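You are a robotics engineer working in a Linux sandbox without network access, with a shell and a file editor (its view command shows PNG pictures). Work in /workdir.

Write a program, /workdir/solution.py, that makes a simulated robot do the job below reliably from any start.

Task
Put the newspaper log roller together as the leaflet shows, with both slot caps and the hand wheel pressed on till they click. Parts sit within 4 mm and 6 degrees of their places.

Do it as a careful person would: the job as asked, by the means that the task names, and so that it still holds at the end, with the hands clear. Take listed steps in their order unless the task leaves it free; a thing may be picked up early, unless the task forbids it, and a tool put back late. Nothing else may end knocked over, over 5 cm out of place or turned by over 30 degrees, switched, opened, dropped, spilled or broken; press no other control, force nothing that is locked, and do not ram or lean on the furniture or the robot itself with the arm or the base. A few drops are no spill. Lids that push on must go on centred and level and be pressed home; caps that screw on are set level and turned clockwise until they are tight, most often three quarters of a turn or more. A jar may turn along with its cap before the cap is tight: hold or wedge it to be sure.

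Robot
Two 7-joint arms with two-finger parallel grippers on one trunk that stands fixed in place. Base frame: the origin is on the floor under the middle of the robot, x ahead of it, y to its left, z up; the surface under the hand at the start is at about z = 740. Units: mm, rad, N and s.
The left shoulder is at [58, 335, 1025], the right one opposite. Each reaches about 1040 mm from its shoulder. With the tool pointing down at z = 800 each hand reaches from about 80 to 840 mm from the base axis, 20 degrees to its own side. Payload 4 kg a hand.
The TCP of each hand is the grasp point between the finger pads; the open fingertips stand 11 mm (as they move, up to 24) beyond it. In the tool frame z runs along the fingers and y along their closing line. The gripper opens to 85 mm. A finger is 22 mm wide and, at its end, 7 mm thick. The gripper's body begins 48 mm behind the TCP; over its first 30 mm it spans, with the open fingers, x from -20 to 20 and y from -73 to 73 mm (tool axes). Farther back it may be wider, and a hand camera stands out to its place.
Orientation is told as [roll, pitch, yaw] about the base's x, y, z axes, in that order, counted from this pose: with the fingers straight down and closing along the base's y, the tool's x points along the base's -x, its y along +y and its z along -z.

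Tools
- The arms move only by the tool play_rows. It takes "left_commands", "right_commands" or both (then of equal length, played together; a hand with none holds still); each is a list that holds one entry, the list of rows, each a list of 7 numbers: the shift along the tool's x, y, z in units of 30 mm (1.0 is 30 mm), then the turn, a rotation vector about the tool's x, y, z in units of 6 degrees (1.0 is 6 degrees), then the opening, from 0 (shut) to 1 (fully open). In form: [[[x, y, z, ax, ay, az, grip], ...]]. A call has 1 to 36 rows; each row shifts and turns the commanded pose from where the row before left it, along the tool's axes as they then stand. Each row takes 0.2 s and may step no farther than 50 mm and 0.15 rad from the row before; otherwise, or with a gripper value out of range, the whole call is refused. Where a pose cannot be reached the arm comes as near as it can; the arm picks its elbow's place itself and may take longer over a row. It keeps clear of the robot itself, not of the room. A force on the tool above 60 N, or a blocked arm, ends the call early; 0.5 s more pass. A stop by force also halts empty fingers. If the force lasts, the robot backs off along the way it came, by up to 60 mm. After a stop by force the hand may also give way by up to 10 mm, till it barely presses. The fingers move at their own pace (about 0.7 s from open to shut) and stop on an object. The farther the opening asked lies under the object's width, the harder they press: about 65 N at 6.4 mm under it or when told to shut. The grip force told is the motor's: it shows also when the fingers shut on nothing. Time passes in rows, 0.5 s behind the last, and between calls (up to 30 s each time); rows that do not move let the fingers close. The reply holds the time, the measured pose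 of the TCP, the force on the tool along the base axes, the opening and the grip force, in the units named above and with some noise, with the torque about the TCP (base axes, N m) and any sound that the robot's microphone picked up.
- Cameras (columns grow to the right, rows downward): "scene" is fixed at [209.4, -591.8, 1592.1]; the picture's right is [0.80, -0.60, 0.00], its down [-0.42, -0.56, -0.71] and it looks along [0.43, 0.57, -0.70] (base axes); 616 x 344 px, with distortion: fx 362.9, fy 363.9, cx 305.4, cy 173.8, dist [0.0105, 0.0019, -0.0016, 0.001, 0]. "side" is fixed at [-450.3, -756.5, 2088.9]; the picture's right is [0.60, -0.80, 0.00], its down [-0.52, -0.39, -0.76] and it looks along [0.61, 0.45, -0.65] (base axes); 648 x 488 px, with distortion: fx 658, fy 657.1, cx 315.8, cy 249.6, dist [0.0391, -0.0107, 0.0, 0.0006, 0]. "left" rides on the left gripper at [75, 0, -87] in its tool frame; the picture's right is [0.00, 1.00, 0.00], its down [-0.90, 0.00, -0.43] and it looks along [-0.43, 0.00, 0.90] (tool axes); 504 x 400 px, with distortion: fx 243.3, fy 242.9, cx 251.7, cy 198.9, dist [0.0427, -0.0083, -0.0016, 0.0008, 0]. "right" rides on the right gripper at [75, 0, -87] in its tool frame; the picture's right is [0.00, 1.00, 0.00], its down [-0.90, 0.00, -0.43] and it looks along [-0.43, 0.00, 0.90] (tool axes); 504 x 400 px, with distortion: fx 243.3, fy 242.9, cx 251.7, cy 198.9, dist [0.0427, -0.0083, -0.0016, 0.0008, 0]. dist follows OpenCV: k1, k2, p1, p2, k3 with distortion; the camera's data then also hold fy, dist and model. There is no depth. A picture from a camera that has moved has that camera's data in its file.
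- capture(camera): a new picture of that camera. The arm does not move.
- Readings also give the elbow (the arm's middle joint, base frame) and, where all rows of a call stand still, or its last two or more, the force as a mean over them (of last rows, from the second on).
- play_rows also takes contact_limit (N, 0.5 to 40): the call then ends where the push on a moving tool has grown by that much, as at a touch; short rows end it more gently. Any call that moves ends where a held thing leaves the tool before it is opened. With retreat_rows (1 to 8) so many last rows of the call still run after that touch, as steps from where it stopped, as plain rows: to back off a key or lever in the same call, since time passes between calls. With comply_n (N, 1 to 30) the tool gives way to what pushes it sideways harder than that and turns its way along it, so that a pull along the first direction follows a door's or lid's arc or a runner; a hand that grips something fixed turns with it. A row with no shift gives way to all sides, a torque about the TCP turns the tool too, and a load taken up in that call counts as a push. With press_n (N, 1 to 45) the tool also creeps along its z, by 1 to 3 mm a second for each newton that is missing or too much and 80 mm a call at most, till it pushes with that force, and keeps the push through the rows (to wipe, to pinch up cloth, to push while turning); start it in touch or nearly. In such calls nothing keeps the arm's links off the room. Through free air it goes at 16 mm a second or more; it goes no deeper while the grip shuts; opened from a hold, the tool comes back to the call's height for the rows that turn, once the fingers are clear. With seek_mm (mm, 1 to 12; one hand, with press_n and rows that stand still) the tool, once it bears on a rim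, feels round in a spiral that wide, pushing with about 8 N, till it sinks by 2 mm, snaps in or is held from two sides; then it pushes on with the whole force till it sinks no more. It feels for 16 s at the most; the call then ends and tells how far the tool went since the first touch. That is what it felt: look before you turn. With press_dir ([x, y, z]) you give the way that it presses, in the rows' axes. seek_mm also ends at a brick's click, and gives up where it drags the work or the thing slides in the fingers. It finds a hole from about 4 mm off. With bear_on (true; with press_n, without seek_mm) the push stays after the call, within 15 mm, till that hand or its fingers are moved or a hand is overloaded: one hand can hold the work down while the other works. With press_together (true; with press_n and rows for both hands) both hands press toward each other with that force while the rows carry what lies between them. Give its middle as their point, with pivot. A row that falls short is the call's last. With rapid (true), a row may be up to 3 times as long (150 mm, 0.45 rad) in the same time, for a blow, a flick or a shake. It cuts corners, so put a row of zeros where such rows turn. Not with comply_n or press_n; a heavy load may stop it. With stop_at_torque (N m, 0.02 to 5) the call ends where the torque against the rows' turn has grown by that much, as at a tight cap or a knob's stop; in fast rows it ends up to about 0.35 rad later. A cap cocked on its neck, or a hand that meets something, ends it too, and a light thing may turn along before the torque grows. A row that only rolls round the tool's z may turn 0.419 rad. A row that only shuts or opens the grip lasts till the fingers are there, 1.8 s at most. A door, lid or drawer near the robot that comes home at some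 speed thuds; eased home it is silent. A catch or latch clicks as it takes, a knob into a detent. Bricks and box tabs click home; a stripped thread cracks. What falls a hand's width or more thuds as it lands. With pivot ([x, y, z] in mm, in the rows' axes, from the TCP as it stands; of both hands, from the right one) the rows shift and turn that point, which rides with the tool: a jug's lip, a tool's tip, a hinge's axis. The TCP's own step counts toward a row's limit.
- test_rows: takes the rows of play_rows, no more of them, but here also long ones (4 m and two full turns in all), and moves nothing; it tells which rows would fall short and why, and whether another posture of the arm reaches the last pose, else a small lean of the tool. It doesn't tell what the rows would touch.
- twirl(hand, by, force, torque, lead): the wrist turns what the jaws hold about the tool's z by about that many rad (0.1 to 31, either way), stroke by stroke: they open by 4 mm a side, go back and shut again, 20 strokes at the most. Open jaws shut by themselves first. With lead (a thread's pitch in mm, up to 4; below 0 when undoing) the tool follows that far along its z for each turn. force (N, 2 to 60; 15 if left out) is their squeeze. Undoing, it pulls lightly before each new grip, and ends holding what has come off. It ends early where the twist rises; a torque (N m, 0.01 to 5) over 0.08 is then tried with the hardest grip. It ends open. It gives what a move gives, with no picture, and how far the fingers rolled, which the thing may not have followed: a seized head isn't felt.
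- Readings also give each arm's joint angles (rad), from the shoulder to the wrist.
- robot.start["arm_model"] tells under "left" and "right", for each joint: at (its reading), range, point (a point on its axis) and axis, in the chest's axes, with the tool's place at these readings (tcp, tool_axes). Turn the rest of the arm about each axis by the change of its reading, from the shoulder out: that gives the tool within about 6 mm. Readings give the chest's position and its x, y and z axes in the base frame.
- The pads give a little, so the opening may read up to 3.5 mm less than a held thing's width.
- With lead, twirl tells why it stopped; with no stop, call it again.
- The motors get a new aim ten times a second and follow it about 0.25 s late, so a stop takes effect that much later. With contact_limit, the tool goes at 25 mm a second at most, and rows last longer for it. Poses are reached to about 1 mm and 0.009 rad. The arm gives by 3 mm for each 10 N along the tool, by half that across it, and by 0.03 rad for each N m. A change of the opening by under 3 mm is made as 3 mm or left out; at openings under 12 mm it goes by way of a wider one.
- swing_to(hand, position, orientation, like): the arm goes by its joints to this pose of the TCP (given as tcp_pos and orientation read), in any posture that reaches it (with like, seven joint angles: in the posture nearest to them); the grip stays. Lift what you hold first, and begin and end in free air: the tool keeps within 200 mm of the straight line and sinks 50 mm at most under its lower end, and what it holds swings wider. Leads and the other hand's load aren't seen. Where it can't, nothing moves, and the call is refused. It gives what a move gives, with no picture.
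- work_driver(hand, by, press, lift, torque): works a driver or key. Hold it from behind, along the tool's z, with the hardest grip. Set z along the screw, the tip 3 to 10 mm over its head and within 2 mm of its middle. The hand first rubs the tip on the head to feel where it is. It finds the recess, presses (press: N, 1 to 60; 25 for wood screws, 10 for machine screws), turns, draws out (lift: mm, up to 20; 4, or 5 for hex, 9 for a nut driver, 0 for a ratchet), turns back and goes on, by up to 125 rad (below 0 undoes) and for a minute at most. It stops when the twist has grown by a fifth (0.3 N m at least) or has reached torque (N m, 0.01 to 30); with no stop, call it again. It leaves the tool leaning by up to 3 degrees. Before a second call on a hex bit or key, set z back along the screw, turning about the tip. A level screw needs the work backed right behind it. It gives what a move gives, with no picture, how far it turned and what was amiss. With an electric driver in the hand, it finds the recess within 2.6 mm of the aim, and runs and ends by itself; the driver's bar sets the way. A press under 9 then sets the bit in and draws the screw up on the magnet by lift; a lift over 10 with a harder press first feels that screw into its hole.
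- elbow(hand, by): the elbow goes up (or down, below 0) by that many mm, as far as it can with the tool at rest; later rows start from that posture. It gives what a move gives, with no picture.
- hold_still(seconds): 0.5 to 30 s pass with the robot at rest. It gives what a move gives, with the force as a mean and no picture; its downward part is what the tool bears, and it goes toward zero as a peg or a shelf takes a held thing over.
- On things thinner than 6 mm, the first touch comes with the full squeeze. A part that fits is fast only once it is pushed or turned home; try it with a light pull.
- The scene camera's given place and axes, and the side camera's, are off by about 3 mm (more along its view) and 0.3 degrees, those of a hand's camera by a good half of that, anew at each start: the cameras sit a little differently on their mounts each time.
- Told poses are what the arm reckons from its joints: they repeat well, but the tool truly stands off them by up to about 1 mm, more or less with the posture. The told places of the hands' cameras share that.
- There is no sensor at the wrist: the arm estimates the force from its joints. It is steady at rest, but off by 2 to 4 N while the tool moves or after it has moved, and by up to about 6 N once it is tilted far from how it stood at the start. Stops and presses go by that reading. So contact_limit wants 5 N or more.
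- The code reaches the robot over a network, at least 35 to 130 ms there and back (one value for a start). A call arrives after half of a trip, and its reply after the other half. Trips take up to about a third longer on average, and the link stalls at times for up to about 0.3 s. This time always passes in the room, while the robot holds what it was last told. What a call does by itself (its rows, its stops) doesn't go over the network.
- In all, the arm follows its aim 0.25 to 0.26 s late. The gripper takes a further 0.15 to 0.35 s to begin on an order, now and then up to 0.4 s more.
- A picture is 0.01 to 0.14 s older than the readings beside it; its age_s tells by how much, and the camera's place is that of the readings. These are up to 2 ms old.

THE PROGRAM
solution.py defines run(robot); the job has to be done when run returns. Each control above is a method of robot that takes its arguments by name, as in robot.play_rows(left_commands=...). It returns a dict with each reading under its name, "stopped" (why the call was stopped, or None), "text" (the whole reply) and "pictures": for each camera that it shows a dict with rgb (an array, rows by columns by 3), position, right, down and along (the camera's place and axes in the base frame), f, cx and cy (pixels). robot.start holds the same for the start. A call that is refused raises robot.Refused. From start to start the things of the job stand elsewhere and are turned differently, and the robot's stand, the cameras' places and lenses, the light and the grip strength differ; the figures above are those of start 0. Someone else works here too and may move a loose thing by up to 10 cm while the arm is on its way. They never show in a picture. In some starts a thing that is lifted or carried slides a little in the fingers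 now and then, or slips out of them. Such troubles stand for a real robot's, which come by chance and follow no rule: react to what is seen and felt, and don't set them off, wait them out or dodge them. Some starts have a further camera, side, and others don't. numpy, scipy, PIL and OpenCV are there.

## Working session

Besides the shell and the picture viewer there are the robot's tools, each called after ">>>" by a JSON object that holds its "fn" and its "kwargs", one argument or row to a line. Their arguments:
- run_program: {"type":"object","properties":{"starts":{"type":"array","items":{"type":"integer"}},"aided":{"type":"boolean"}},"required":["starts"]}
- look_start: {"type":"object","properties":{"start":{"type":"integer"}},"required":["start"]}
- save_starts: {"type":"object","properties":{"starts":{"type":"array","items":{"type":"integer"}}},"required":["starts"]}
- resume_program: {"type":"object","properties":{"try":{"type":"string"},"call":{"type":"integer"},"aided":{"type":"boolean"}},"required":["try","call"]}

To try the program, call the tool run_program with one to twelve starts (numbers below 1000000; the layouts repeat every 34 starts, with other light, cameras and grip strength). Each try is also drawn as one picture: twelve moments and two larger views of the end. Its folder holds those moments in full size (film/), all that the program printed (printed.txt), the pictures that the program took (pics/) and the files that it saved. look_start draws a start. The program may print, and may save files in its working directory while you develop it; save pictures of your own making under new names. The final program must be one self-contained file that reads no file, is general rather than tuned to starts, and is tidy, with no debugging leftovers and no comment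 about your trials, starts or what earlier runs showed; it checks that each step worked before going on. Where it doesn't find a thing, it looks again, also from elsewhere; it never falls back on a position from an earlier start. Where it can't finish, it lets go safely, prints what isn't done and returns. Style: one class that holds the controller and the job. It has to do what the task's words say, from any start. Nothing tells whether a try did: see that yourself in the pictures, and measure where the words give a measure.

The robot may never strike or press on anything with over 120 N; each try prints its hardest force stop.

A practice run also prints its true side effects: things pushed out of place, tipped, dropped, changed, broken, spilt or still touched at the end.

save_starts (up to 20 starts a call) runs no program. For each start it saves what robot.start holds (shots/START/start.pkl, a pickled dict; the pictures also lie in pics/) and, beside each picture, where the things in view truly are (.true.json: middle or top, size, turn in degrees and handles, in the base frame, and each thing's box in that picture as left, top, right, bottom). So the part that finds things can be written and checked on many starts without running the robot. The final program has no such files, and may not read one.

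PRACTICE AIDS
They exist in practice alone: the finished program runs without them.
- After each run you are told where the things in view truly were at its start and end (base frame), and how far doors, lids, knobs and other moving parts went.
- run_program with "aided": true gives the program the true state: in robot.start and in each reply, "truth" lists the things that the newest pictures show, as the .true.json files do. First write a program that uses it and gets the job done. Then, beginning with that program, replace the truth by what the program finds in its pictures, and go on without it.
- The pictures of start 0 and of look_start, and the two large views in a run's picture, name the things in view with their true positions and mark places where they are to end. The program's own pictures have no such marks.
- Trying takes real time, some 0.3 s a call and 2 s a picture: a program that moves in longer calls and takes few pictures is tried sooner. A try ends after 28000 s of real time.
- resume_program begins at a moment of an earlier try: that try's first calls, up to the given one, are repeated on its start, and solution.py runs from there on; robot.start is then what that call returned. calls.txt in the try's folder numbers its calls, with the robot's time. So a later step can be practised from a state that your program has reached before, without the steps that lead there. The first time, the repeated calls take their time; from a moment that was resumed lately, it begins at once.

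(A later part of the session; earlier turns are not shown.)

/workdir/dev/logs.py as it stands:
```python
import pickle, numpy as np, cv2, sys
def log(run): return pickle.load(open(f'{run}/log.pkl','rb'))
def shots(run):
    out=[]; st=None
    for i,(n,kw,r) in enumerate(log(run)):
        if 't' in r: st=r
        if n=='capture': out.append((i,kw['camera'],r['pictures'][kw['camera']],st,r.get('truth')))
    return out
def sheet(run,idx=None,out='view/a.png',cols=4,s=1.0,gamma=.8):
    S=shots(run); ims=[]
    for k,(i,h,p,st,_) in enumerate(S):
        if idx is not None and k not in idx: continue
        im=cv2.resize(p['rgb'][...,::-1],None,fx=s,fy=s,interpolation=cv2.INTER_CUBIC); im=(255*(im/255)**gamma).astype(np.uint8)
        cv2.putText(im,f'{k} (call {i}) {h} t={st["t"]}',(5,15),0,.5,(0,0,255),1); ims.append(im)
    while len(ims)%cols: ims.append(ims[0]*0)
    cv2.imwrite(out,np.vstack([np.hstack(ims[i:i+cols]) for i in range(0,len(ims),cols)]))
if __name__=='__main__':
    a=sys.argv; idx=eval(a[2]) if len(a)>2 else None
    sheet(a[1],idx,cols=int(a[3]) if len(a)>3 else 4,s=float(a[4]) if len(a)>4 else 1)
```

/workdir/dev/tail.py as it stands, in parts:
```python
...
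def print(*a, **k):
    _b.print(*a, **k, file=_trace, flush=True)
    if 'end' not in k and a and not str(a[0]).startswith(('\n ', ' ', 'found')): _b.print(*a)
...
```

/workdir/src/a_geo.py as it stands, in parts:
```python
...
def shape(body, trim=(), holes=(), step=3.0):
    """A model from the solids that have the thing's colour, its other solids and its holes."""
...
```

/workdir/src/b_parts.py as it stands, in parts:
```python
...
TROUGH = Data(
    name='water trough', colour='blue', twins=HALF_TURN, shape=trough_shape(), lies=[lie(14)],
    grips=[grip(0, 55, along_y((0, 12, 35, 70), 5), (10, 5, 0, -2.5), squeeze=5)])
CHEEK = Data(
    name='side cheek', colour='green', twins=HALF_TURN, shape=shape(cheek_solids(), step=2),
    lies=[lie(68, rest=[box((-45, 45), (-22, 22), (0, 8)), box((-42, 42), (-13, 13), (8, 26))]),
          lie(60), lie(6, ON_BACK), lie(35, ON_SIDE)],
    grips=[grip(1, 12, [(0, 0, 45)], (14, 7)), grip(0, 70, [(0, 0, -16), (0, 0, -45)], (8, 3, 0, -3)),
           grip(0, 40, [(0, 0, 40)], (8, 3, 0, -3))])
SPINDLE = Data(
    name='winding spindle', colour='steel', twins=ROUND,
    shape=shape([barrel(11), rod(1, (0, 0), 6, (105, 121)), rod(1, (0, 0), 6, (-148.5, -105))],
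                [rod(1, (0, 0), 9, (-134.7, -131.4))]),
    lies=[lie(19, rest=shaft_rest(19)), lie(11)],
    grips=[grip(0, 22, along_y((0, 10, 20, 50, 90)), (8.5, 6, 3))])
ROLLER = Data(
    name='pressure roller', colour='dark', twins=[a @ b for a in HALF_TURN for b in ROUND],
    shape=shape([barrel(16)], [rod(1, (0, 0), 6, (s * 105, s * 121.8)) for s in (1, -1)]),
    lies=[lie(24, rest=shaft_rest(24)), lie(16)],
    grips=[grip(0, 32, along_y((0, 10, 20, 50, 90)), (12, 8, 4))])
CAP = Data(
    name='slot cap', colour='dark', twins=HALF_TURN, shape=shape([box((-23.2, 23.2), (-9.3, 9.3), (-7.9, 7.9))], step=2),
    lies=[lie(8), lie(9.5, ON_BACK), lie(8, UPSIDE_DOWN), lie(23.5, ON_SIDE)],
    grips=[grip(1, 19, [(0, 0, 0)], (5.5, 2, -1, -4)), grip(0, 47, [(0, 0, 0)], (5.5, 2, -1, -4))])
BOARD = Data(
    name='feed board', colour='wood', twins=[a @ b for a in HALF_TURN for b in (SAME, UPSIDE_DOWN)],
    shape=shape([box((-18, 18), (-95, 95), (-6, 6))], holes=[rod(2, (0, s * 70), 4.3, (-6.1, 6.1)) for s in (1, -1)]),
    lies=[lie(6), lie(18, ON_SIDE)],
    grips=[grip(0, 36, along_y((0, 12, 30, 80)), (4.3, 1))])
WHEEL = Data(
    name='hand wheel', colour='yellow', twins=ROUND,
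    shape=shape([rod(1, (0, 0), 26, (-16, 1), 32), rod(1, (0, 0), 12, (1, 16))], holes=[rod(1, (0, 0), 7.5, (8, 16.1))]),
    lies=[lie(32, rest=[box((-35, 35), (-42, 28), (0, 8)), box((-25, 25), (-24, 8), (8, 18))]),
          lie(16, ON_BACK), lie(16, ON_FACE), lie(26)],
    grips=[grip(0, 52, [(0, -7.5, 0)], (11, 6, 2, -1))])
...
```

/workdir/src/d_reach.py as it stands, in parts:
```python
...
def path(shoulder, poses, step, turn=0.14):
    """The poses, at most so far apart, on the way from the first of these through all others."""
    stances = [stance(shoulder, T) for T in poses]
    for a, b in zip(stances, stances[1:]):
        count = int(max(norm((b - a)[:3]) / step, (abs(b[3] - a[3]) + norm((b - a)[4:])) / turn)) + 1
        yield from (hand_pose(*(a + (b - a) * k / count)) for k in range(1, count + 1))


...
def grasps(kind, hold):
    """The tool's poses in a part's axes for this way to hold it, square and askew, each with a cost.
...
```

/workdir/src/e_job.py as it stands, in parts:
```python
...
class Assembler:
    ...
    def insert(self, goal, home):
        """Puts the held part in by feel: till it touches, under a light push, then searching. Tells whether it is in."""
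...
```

```bash
cd /workdir; cat dev/ed.py; cat dev/p1.py; cat dev/tail.py; cat dev/build.py
```

```text
def sub(f,a,b,n=1):
    s=open(f).read(); assert s.count(a)>=1,(f,a); open(f,'w').write(s.replace(a,b,n))
def between(f,a,b,new):
    s=open(f).read(); i=s.index(a); j=s.index(b,i) if b else len(s); open(f,'w').write(s[:i]+new+s[j:])
A,B,C,D,J=[f'/workdir/src/{n}.py' for n in('a_geo','b_parts','c_vision','d_reach','e_job')]
# offline planner test on the recorded first survey of runs: plans of all steps
from s0 import *
for r in sorted(r for a in sys.argv[1:] for r in glob.glob(f'runs/{a}*')):
    s=next(snaps(r,lambda d:d['n']==10)); A=Assembler(Data(start=log(r)[0][2])); A.machine,A.scenery,A.loose=s.machine,s.scenery,s.loose; out=[]
    for st in STEPS:
        t0=time.time(); base=A.machine[0].T; g=Data(**{**vars(st),'T':base@st.T,'way':base[:3,:3]@st.way})
        p=A.plan_for([q for q in A.loose if q.kind is st.kind],g,{})
        if p is None: out.append(f'{st.kind.name} NONE'); p=Data(part=[q for q in A.loose if q.kind is st.kind][0])
        else:
            pk=p.part.T@p.take; pl=g.T@p.twin@p.grasp; ln=lambda T:round(np.degrees(np.arccos(min(1,-T[2,2]))))
            out.append(f'{st.kind.name[-5:]} {p.hand[0]} c{p.cost:.1f} w{p.hold.width}+{p.opening-p.hold.width} l{ln(pk)}/{ln(pl)} {time.time()-t0:.0f}s')
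        A.loose=[q for q in A.loose if q is not p.part]; A.scenery+=rests_of([p.part]); A.machine.append(thing_at(st.kind,g.T))
    print(r[-7:],'|'.join(out))


# ---- development recorder (not part of the final program)
import pickle as _pickle, time as _time, builtins as _b
_trace = open('trace.txt', 'w')
def print(*a, **k):
    _b.print(*a, **k, file=_trace, flush=True)
    if 'end' not in k and a and not str(a[0]).startswith(('\n ', ' ', 'found')): _b.print(*a)
class _Recorder:
    def __init__(s, robot):
        s._r = robot; s.start = robot.start; s.Refused = robot.Refused; s.log = [('start', {}, robot.start)]
    def __getattr__(s, name):
        def call(**kw):
            r = getattr(s._r, name)(**kw); s.log.append((name, kw, r)); return r
        return call

_snaps = []
_look = Assembler.look
def _light(t):
    if t is None: return None
    d = dict(T=getattr(t, 'T', None))
    if t.kind.name != 'rest': d.update(kind=t.kind.name, way=None if getattr(t, 'way', None) is None else [w is t.way for w in t.kind.lies].index(True))
    else: d.update(rest=[k.name for k in (CHEEK, SPINDLE, ROLLER, WHEEL) if k.lies[0].rest is t.kind][0])
    if hasattr(t, 'gripped'): d.update(gripped=t.gripped, in_hand=t.in_hand, hold=[g is t.hold for g in t.kind.grips].index(True))
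    return d
def _hooked(self, *a, **k):
    import sys
    v = _look(self, *a, **k)
    _snaps.append(dict(call=len(self.robot.log) - 1, by=sys._getframe(1).f_code.co_name, hand=self.hand, mounts=dict(self.mounts), held=_light(self.held),
                       machine=[_light(t) for t in self.machine], scenery=[_light(t) for t in self.scenery], loose=[_light(t) for t in self.loose], fallen=dict(self.fallen)))
    return v
Assembler.look = _hooked
_travel = Assembler.travel
def _dropping(self, target):
    # practice only: lets a share of the loads fall on the way
    if not (self.held and _DROP) or getattr(self.held, 'tested', 0): return _travel(self, target)
    self.held.tested = 1
    if not hasattr(self, '_rng'): self._rng = np.random.default_rng(int(abs(self.robot.start['left_tcp_pos'][0] * 1000 + self.robot.start['right_tcp_pos'][1] * 10)) + _SEED); self._dropped = {}
    n = len(self.machine)
    if self._dropped.get(n) or self._rng.random() > _DROP.get(self.held.kind.name.split()[1], 0): return _travel(self, target)
    self._dropped[n] = 1; play = self.play; width = self.held.hold.width
    def broken(changes, **k):
        at = int(self._rng.uniform(0, len(changes))); start = max(0, at - 8)
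        if start: play(changes[:start])
        rows = [[*(T[:3, 3] / 30).tolist(), *(turn_of(T) / np.radians(6)).tolist(), (self.openings[self.hand] if i < at - 1 else width + 14) / OPEN] for i, T in list(enumerate(changes))[start:at + 5]]
        self.state = self.robot.play_rows(**{f'{self.hand}_commands': [rows]})
        print(' DROPPED', self.held.kind.name, at, len(changes), self.tool()[:3, 3].round()); return 'dropped'
    self.play = broken
    try: _travel(self, target)
    finally: del self.play
Assembler.travel = _dropping
_run = run
def run(robot):
    global _rec
    _rec = rec = _Recorder(robot); t0 = _time.process_time()
    try: _run(rec)
    finally:
        _pickle.dump(rec.log, open('log.pkl', 'wb')); _pickle.dump(_snaps, open('snap.pkl', 'wb')); print('cpu', round(_time.process_time() - t0, 1), 'calls', len(rec.log), 'pictures', sum(n == 'capture' for n, _, _ in rec.log))
import sys,glob
s=''.join(open(f).read() for f in sorted(glob.glob('/workdir/src/*.py')))
if 'final' in sys.argv: s=''.join(l for l in s.splitlines(True) if '#dbg' not in l)
else:
    drop=next((a[5:] for a in sys.argv if a.startswith('drop=')),'{}'); seed=next((a[5:] for a in sys.argv if a.startswith('seed=')),'0')
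    if drop[0]!='{': drop=str(dict.fromkeys('trough cheek spindle roller cap board wheel'.split(),float(drop)))
    s+=f'\n_DROP={drop}; _SEED={seed}\n'+open('/workdir/dev/tail.py').read()
open('/workdir/solution.py','w').write(s)
```

```bash
cd /workdir; cat dev/ev.py; cat dev/jq.py; cat dev/s0.py; ls runs | tail -15
```

```text
# end state of aided runs: error of each part from its place
import sys,glob,pickle,numpy as np,re
PL=[('water trough',(0,0,32)),('side cheek',(0,-112,78)),('side cheek',(0,112,78)),('winding spindle',(0,-14,80)),('pressure roller',(0,0,107)),('slot cap',(0,-112,136)),('slot cap',(0,112,136)),('feed board',(-60,0,69)),('hand wheel',(0,-151,80))]
for r in sorted((r for a in sys.argv[1:] for r in glob.glob(f'runs/{a}*')),key=lambda r:(r[:8],int(r.split('start')[1]))):
    try: L=pickle.load(open(r+'/log.pkl','rb')); S=pickle.load(open(r+'/snap.pkl','rb'))
    except Exception as e: print(r,e); continue
    p=S[-1]['machine'][0]['T'][:3,3]; b=np.array([round((p[0]-640)/50)*50+640,round(p[1]/50)*50,740.])
    tr=[t for s in S[-4:] for t in L[s['call']][2].get('truth') or []]
    out=[]; worst=0
    for n,pl in PL:
        c=[t for t in tr if t['name']==n]
        if not c: out.append(n[-5:]+' ?'); continue
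        t=min(c,key=lambda t:np.linalg.norm(t['centre']-b-pl)); e=t['centre']-b-pl; worst=max(worst,np.linalg.norm(e))
        if np.linalg.norm(e)>1.1 or t['tilt']>2 and n not in('winding spindle','pressure roller','hand wheel'): out.append(f"{n.split()[1]} {e.astype(int).tolist()}"+(f" t{t['tilt']}" if t['tilt']>1 else ''))
    T=open(r+'/trace.txt').read(); t=[x[2]['t'] for x in L if 't' in x[2]][-1]
    print(r[5:],f't={t:.0f} worst={worst:.1f}',*out,'| seeks',T.count('sought'),'pushes',T.count('pushed'),'troubles',T.count('TROUBLE'),'STOPPED' if 'Stopped' in T else '')
# joint ranges per run
from s0 import *
for r in sorted(r for a in sys.argv[1:] for r in glob.glob(f'runs/{a}*')):
    L=log(r); s=r[5:]
    for h in HANDS:
        I=[i for i,x in enumerate(L) if 't' in x[2]]; Q=np.array([L[i][2][h+'_joint angles'] for i in I]); k=Q[:,1].argmin()
        s+=f" {h[0]} q1 {Q[:,0].min():.1f}..{Q[:,0].max():.1f} q2min {Q[k,1]:.2f}@{I[k]} {np.array(L[I[k]][2][h+'_tcp_pos']).astype(int)} q3 {Q[:,2].min():.1f}..{Q[:,2].max():.1f} q5 {Q[:,4].min():.1f}..{Q[:,4].max():.1f}|"
    print(s, 'short:',sum('out of reach' in x[2].get('text','') for x in L))
# snapshots of a run, as objects
import sys,time,glob; sys.path.insert(0,'dev')
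from logs import *
exec(''.join(open(f'src/{n}.py').read() for n in ('a_geo','b_parts','c_vision','d_reach','e_job')))
np.set_printoptions(suppress=True,precision=1,linewidth=200)
KINDS={k.name:k for k in (TROUGH,CHEEK,WHEEL,ROLLER,SPINDLE,BOARD,CAP,BASE,LEAFLET)}
def tool_of(st,h):
    T=pose(st[h+'_tcp_pos']); T[:3,:3]=Rotation.from_euler('xyz',st[h+'_orientation']).as_matrix(); return T@DOWN
def heavy(d):
    if d is None: return None
    if 'rest' in d: return thing_at(KINDS[d['rest']].lies[0].rest,d['T'])
    k=KINDS[d['kind']]
    if 'gripped' in d: return Data(kind=k,shape=k.shape,hold=k.grips[d['hold']],gripped=d['gripped'],in_hand=d['in_hand'])
    return thing_at(k,d['T'],None if d['way'] is None else k.lies[d['way']])
def snaps(run,keep=lambda d:True):
    L=log(run)
    for n,d in enumerate(pickle.load(open(run+'/snap.pkl','rb'))):
        d['n']=n
        if not keep(d): continue
        h=d['hand']; r=L[d['call']][2]; st=next(x[2] for x in L[d['call']::-1] if 't' in x[2]); p=r['pictures'][h]
        v=view_of(p,h,tool_of(st,h),st[h+'_grip_width'],d['mounts'][h]); v.rgb=p['rgb']
        yield Data(run=run,n=n,call=d['call'],by=d['by'],hand=h,view=v,tool=v.gripper.T,st=st,truth=r.get('truth') or [],held=heavy(d['held']),mounts=d['mounts'],fallen=d.get('fallen'),**{k:[heavy(x) for x in d[k]] for k in('machine','scenery','loose')})
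def middle(kind,T): return carry(T,(0,-14,0) if kind is SPINDLE else (0,0,0))
def true_of(s,kind,T):
    c=[t for t in s.truth if t['name']==kind.name]
    return min(c,key=lambda t:norm(t['centre']-middle(kind,T))) if c else None
def true_base(s): 
    p=s.machine[0].T[:3,3]; return np.array([round((p[0]-640)/50)*50+640,round(p[1]/50)*50,740.])
def draw(v,things,s=2,others=None,gamma=.8,at=None,size=100):
    im=cv2.resize(v.rgb[...,::-1],None,fx=s,fy=s,interpolation=cv2.INTER_CUBIC); im=(255*(im/255)**gamma).astype(np.uint8)
    for t in things:
        P,_,_=edges_in_sight(v,t,things if others is None else others)
        if len(P):
            for u in project(v,P): cv2.circle(im,tuple(np.round(((u+.5)*s-.5)*16).astype(int)),12,(0,0,255),-1,cv2.LINE_AA,4)
    if at is not None:
        x,y=(project(v,np.array([at],float))[0]*s).astype(int); r=size*s; im=np.pad(im,((r,r),(r,r),(0,0)))[max(y,0):max(y,0)+2*r,max(x,0):max(x,0)+2*r]
        im=np.pad(im,((0,2*r-im.shape[0]),(0,2*r-im.shape[1]),(0,0)))
    return np.ascontiguousarray(im)
def label(im,t): cv2.putText(im,t,(4,14),0,.45,(0,255,255),1); return im
def tile(ims,cols,out='view/a.png'):
    ims=list(ims)
    while len(ims)%cols: ims.append(ims[0]*0)
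    cv2.imwrite(out,np.vstack([np.hstack(ims[i:i+cols]) for i in range(0,len(ims),cols)]))
def recalibrated(run,keep):
    """snapshots with the present calibration code applied"""
    S=list(snaps(run,lambda d:d['n']<10 or keep(d))); vs=[s.view for s in S[:10]]; old=S[-1].machine[0].T; base=thing_at(BASE,old,BASE.lies[0])
    fit([(v,base) for v in vs],[lying(base)],[],10); M=calibrate(vs,base)
    for s in S[10:]:
        s.view.T=s.view.T@inv(s.mounts[s.hand])@M[s.hand]; s.mounts=M
        for t,st in zip(s.machine,[Data(T=SAME)]+STEPS): t.T=base.T@st.T
    return S[10:]
018_start9
019_start10
019_start11
019_start12
019_start6
020_start13
020_start14
020_start15
020_start16
020_start17
020_start18
020_start19
020_start20
020_start21
020_start22
```

```bash
cd /workdir; grep -n "def cheek_solids" -A10 /tmp/src_v4/b_parts.py; cp -r src /tmp/src_v5; python3 - <<'E'
import sys; sys.path.insert(0,'dev')
from s0 import *
for k in (CHEEK,SPINDLE,ROLLER,WHEEL,BOARD,TROUGH,CAP):
    for h in k.grips:
        g=grasps(k,h); old=k.shape.body
        k.shape.body=[np.vstack(old)]; g2=grasps(k,h); k.shape.body=old
        print(k.name,h.width,len(g.watched),g.watched.sum(),g2.watched.sum())
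E
```

```text
5:def cheek_solids():
6-    def prong(*levels):
7-        return np.vstack([box((s * inner, s * outer), (-6, 6), (z,)) for inner, outer, z in levels])
8-    solids = [box((-35, 35), (-6, 6), (-60, -4))]
9-    for s in (1, -1):
10-        solids += [prong((6.3, 35, -4), (6.3, 19.7, 25)), prong((6.3, 19.7, 25), (6.3, 19.7, 57), (7.7, 19.7, 60))]
11-    return solids
12-
13-
14-def base_shape():
15-    trim = rim((32, 95), (29, 92), (18, 23))
side cheek 12 240 192 168
side cheek 70 960 960 864
side cheek 40 480 402 402
winding spindle 22 3240 2136 1690
pressure roller 32 3240 2056 2056
hand wheel 52 480 480 480
feed board 36 1680 1240 1240
water trough 55 3360 2502 2502
slot cap 19 480 480 480
slot cap 47 480 480 480
```

```bash
cd /workdir; for r in runs/020*; do echo $r; grep -a "looking again\|Stopped" $r/trace.txt | cut -c1-150 | uniq -c | head -8; done; cat dev/sl.py; python3 dev/sl.py 020 018 | cut -c1-260
```

```text
runs/020_start13
runs/020_start14
      1    seen 0.83 0.99 [0.7 2.9]   seen 0.91 1.0 [0.2 0. ]the slot cap has left the fingers; looking again
      1    seen 0.83 0.99 [0.6 0.1]   seen 0.9 0.98 [0.5 0. ]the feed board has left the fingers; looking again
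runs/020_start15
runs/020_start16
      1    seen 0.83 0.99 [1.4 0.4]the slot cap is no longer where it was; looking again
runs/020_start17
runs/020_start18
      1 the feed board does not sit right; looking again
      1    seen 0.67 0.83 [1.6 1.3]the hand wheel is no longer where it was; looking again
runs/020_start19
      1    seen 0.83 0.99 [1.  0.3]   seen 0.89 0.98 [0.2 0. ]the feed board has left the fingers; looking again
      1    seen 0.82 0.99 [1. 0.]   seen 0.89 0.98 [0.3 0.1]the feed board has left the fingers; looking again
      1    seen 0.82 0.99 [3.1 0. ]   seen 0.89 0.98 [0.3 0. ]the feed board has left the fingers; looking again
      1    seen 0.83 1.0 [2.1 0.1]the feed board is no longer where it was; looking again
      8 the left hand did not arrive (None); looking again
      1 Stopped: the feed board could not be fitted. Not fitted: feed board, hand wheel.
runs/020_start20
runs/020_start21
      1    seen 0.82 0.99 [1.8 0.1]   seen 0.89 1.0 [0.3 0.1]the feed board has left the fingers; looking again
      8 the hand wheel is no longer where it was; looking again
      1 Stopped: the hand wheel could not be fitted. Not fitted: hand wheel.
runs/020_start22
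      1 the side cheek does not go home; looking again
      7 there is no way to take the side cheek up; looking again
      1 Stopped: the side cheek could not be fitted. Not fitted: side cheek, winding spindle, pressure roller, slot cap, slot cap, feed board, hand wheel.
# slides and slips of held parts, from the truth of aided runs
from s0 import *
for r in sorted((r for a in sys.argv[1:] for r in glob.glob(f'runs/{a}*')),key=lambda r:(r[:8],int(r.split('start')[1]))):
    L=log(r); held=None; ev=[]; n=0; gf=0
    for i,(nm,kw,x) in enumerate(L):
        if nm!='play_rows': continue
        h='left' if 'left_commands' in kw else 'right'; T=tool_of(x,h); w,f=x[h+'_grip_width'],x[h+'_grip_force']; gf=max(gf,f)
        tr=[t for t in x.get('truth') or [] if t['name'] in KINDS]
        if held is None:
            if w>8 and f>8 and tr:
                t=min(tr,key=lambda t:norm(t['centre']-T[:3,3])); held=dict(name=t['name'],p=carry(inv(T),t['centre']),t0=x['t'],z0=T[2,3],k=0,tilt=t['tilt'],T=T); n+=1
            continue
        held['k']+=1
        if 'left the tool' in (x['stopped'] or '') or (w<8 and f>8):
            ev.append(f"OUT:{held['name'].split()[1]}@{i} k{held['k']} dt{x['t']-held['t0']:.1f} rise{T[2,3]-held['z0']:.0f}"); held=None; continue
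        if f<8: held=None; continue
        c=[t for t in tr if t['name']==held['name']]
        if not c: continue
        t=min(c,key=lambda t:norm(t['centre']-carry(T,held['p']))); p=carry(inv(T),t['centre']); d=T[:3,:3]@(p-held['p'])
        if norm(d)>2.3: ev.append(f"{held['name'].split()[1]}@{i} k{held['k']} {d.round().astype(int).tolist()}"+(f" tilt{t['tilt']}" if 2<t['tilt']<88 else '')+('*' if len(kw)>1 else ''))
        if norm(d)>2.3 or True: held['p']=p
    print(r[5:],f'grip {gf:.0f} carries {n}:','; '.join(ev))
018_start3 grip 42 carries 5: OUT:roller@120 k1 dt1.6 rise25
018_start6 grip 38 carries 9: 
018_start7 grip 39 carries 9: cheek@60 k2 [-1, -1, -6]; cheek@82 k2 [-1, 0, -5]; OUT:board@204 k1 dt1.6 rise25; board@241 k2 [1, -1, -8] tilt8; OUT:board@246 k5 dt10.4 rise71
018_start8 grip 39 carries 9: cheek@78 k2 [1, 1, -5]
018_start9 grip 43 carries 10: OUT:cap@173 k2 dt4.4 rise169
018_start10 grip 38 carries 4: cheek@54 k1 [-1, 1, -5]; OUT:cheek@55 k2 dt2.8 rise122; cheek@92 k2 [-2, 0, -5]; OUT:cheek@113 k2 dt4.0 rise63
018_start11 grip 47 carries 9: 
018_start12 grip 45 carries 9: 
020_start13 grip 38 carries 9: 
020_start14 grip 31 carries 12: cheek@54 k1 [2, 0, -21]; cheek@64 k8 [-1, 0, 3]*; OUT:cap@144 k2 dt5.5 rise116; OUT:cap@198 k10 dt36.6 rise94; OUT:board@237 k2 dt6.5 rise25
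020_start15 grip 53 carries 9: trough@44 k9 [-1, 3, -2] tilt6*
020_start16 grip 40 carries 9: 
020_start17 grip 61 carries 9: cheek@53 k2 [0, -1, -5]
020_start18 grip 34 carries 9: cheek@66 k9 [5, 0, 1] tilt8*
020_start19 grip 48 carries 10: trough@33 k2 [-3, 1, 0]; spindle@100 k2 [2, 0, -2]; OUT:board@187 k2 dt6.6 rise26; OUT:board@230 k2 dt3.6 rise25; OUT:board@273 k1 dt1.3 rise26
020_start20 grip 40 carries 9: 
020_start21 grip 56 carries 9: OUT:board@184 k1 dt1.4 rise26; board@227 k2 [-1, -1, -5] tilt4
020_start22 grip 44 carries 3: cheek@90 k9 [-7, 0, 2] tilt10*; cheek@99 k16 [-3, 0, 2] tilt15*
```

```bash
cd /workdir; python3 dev/jq.py 020 | cut -c1-250; python3 - <<'E'
import sys; sys.path.insert(0,'dev')
from s0 import *
L=log('runs/020_start19')
print(L[0][2]['arm_model']['left'])
for i in range(255,330,3):
    x=L[i][2]
    if 't' in x: print(i,np.array(x['left_tcp_pos']),np.round(x['left_joint angles'],2).tolist(),np.array(x['left_elbow']))
E
```

```text
020_start13 l q1 -0.4..0.8 q2min -0.00@87 [ 329  481 1059] q3 -0.7..0.4 q5 -0.2..0.3| r q1 -0.8..0.6 q2min 0.01@17 [ 328 -478 1062] q3 -1.3..0.1 q5 -0.1..0.8| short: 0
020_start14 l q1 -0.9..1.1 q2min -0.01@295 [ 328  478 1060] q3 -1.3..0.9 q5 -0.5..0.7| r q1 -1.0..0.7 q2min 0.00@17 [ 330 -479 1063] q3 -0.9..0.3 q5 -0.7..0.8| short: 0
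020_start15 l q1 -1.5..0.5 q2min 0.01@214 [ 328  478 1059] q3 -1.1..-0.2 q5 0.0..1.0| r q1 0.0..1.0 q2min -0.02@143 [ 328 -479 1059] q3 -0.2..0.8 q5 -0.6..0.1| short: 6
020_start16 l q1 -0.6..0.8 q2min -0.02@206 [ 329  478 1060] q3 -0.9..0.8 q5 -0.3..0.4| r q1 -0.7..0.8 q2min -0.01@14 [ 329 -479 1060] q3 -0.6..0.4 q5 -0.3..0.5| short: 0
020_start17 l q1 -0.3..0.8 q2min 0.00@10 [ 330  480 1060] q3 -0.6..0.4 q5 -0.4..0.2| r q1 -0.8..0.8 q2min 0.01@14 [ 329 -478 1063] q3 -1.2..-0.0 q5 0.0..0.7| short: 0
020_start18 l q1 -0.5..0.9 q2min -0.00@243 [ 329  479 1060] q3 -0.7..0.4 q5 -0.2..0.6| r q1 -1.5..0.7 q2min 0.01@172 [ 331 -480 1061] q3 -1.4..0.0 q5 -0.0..0.9| short: 0
020_start19 l q1 -0.9..3.1 q2min -1.08@338 [536  44 959] q3 -0.7..2.2 q5 -0.9..1.1| r q1 -1.1..0.7 q2min 0.00@14 [ 329 -479 1060] q3 -1.0..0.4 q5 -0.2..0.9| short: 12
020_start20 l q1 -0.7..0.7 q2min -0.00@90 [ 328  478 1059] q3 -1.0..0.4 q5 -0.4..0.3| r q1 -0.7..0.9 q2min 0.00@14 [ 328 -479 1061] q3 -0.7..0.3 q5 -0.2..0.6| short: 0
020_start21 l q1 -0.9..0.8 q2min 0.00@493 [ 330  480 1055] q3 -1.0..0.4 q5 -0.2..0.7| r q1 -0.4..1.0 q2min -0.01@466 [ 328 -480 1058] q3 -0.6..0.6 q5 -0.3..0.5| short: 0
020_start22 l q1 -0.5..1.5 q2min -0.06@308 [ 329  480 1060] q3 -0.8..2.1 q5 -1.1..0.4| r q1 -1.8..0.5 q2min 0.01@14 [ 329 -479 1060] q3 -1.7..-0.0 q5 0.0..1.1| short: 0
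{'at': [-0.90984, 0.08116, -0.05829, 1.56765, 0.00733, 1.48685, -2.28725], 'range': [[-3.05433, 3.05433], [-2.19911, 2.19911], [-3.05433, 3.05433], [0.03491, 2.53073], [-3.05433, 3.05433], [-2.04204, 2.04204], [-3.05433, 3.05433]], 'point': [[60.0, 330.0, -128.4], [55.8, 333.3, 0.0], [61.2, 350.7, 209.7], [76.5, 359.9, 419.4], [218.2, 512.1, 403.2], [287.9, 591.4, 395.0], [288.4, 592.3, 227.5]], 'axis': [[0.0, 0.0, -1.0], [-0.7894, 0.6139, 0.0], [0.0498, 0.064, 0.9967], [-0.7525, 0.6586, -0.0047], [0.6569, 0.7499, -0.0779], [-0.7521, 0.6591, 0.0026], [0.0021, 0.0063, -1.0]], 'slides': [False, False, False, False, False, False, False], 'tcp': [288.7, 593.2, 85.5], 'tool_axes': [[-1.0, 0.003, -0.0021], [0.003, 1.0, 0.0063], [0.0021, 0.0063, -1.0]]}
255 [600.7 101.9 969.7] [0.24, 0.63, -0.12, 1.25, -0.11, 1.14, 0.93] [ 301.8  277.  1365.1]
261 [545.  121.2 903.2] [0.63, 0.66, 0.39, 1.43, -0.26, 1.1, -0.55] [ 272.9  182.1 1355.9]
267 [ 330.8  480.4 1058.8] [0.43, -0.02, 0.94, 1.83, 0.01, 1.32, 0.15] [  62.   338.  1446.1]
273 [ 330.8  480.4 1058.8] [0.43, -0.02, 0.94, 1.83, 0.01, 1.32, 0.15] [  62.   338.  1446.1]
276 [ 330.8  480.4 1058.8] [0.43, -0.02, 0.94, 1.83, 0.01, 1.32, 0.15] [  62.   338.  1446.1]
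282 [ 330.8  480.4 1058.9] [0.43, -0.02, 0.94, 1.83, 0.01, 1.32, 0.15] [  62.   338.  1446.1]
288 [ 330.8  480.4 1058.8] [0.43, -0.01, 0.94, 1.83, 0.01, 1.32, 0.15] [  62.   338.  1446.1]
291 [ 726.2  429.3 1044.4] [0.12, 0.73, 0.71, 0.96, -0.58, 1.3, 0.46] [ 342.1  302.  1336.1]
297 [632.1 151.4 939.7] [0.45, 0.71, 0.46, 1.24, -0.52, 1.19, 1.31] [ 312.   215.1 1342. ]
303 [542.9 123.9 902.8] [0.92, 0.78, 0.95, 1.47, -0.65, 1.23, -0.24] [ 248.    97.  1320.9]
309 [ 329.4  479.9 1059.3] [1.08, -0.18, 1.43, 1.83, 0.18, 1.34, -0.06] [  37.9  393.9 1439.9]
315 [ 329.5  479.9 1059.3] [1.08, -0.18, 1.43, 1.83, 0.18, 1.34, -0.06] [  37.9  393.9 1439.9]
321 [ 329.3  480.  1059.3] [1.07, -0.18, 1.43, 1.83, 0.18, 1.34, -0.06] [  37.9  393.9 1439.9]
327 [ 329.4  479.8 1059.3] [1.08, -0.18, 1.43, 1.83, 0.18, 1.34, -0.06] [  37.9  393.9 1439.9]
```

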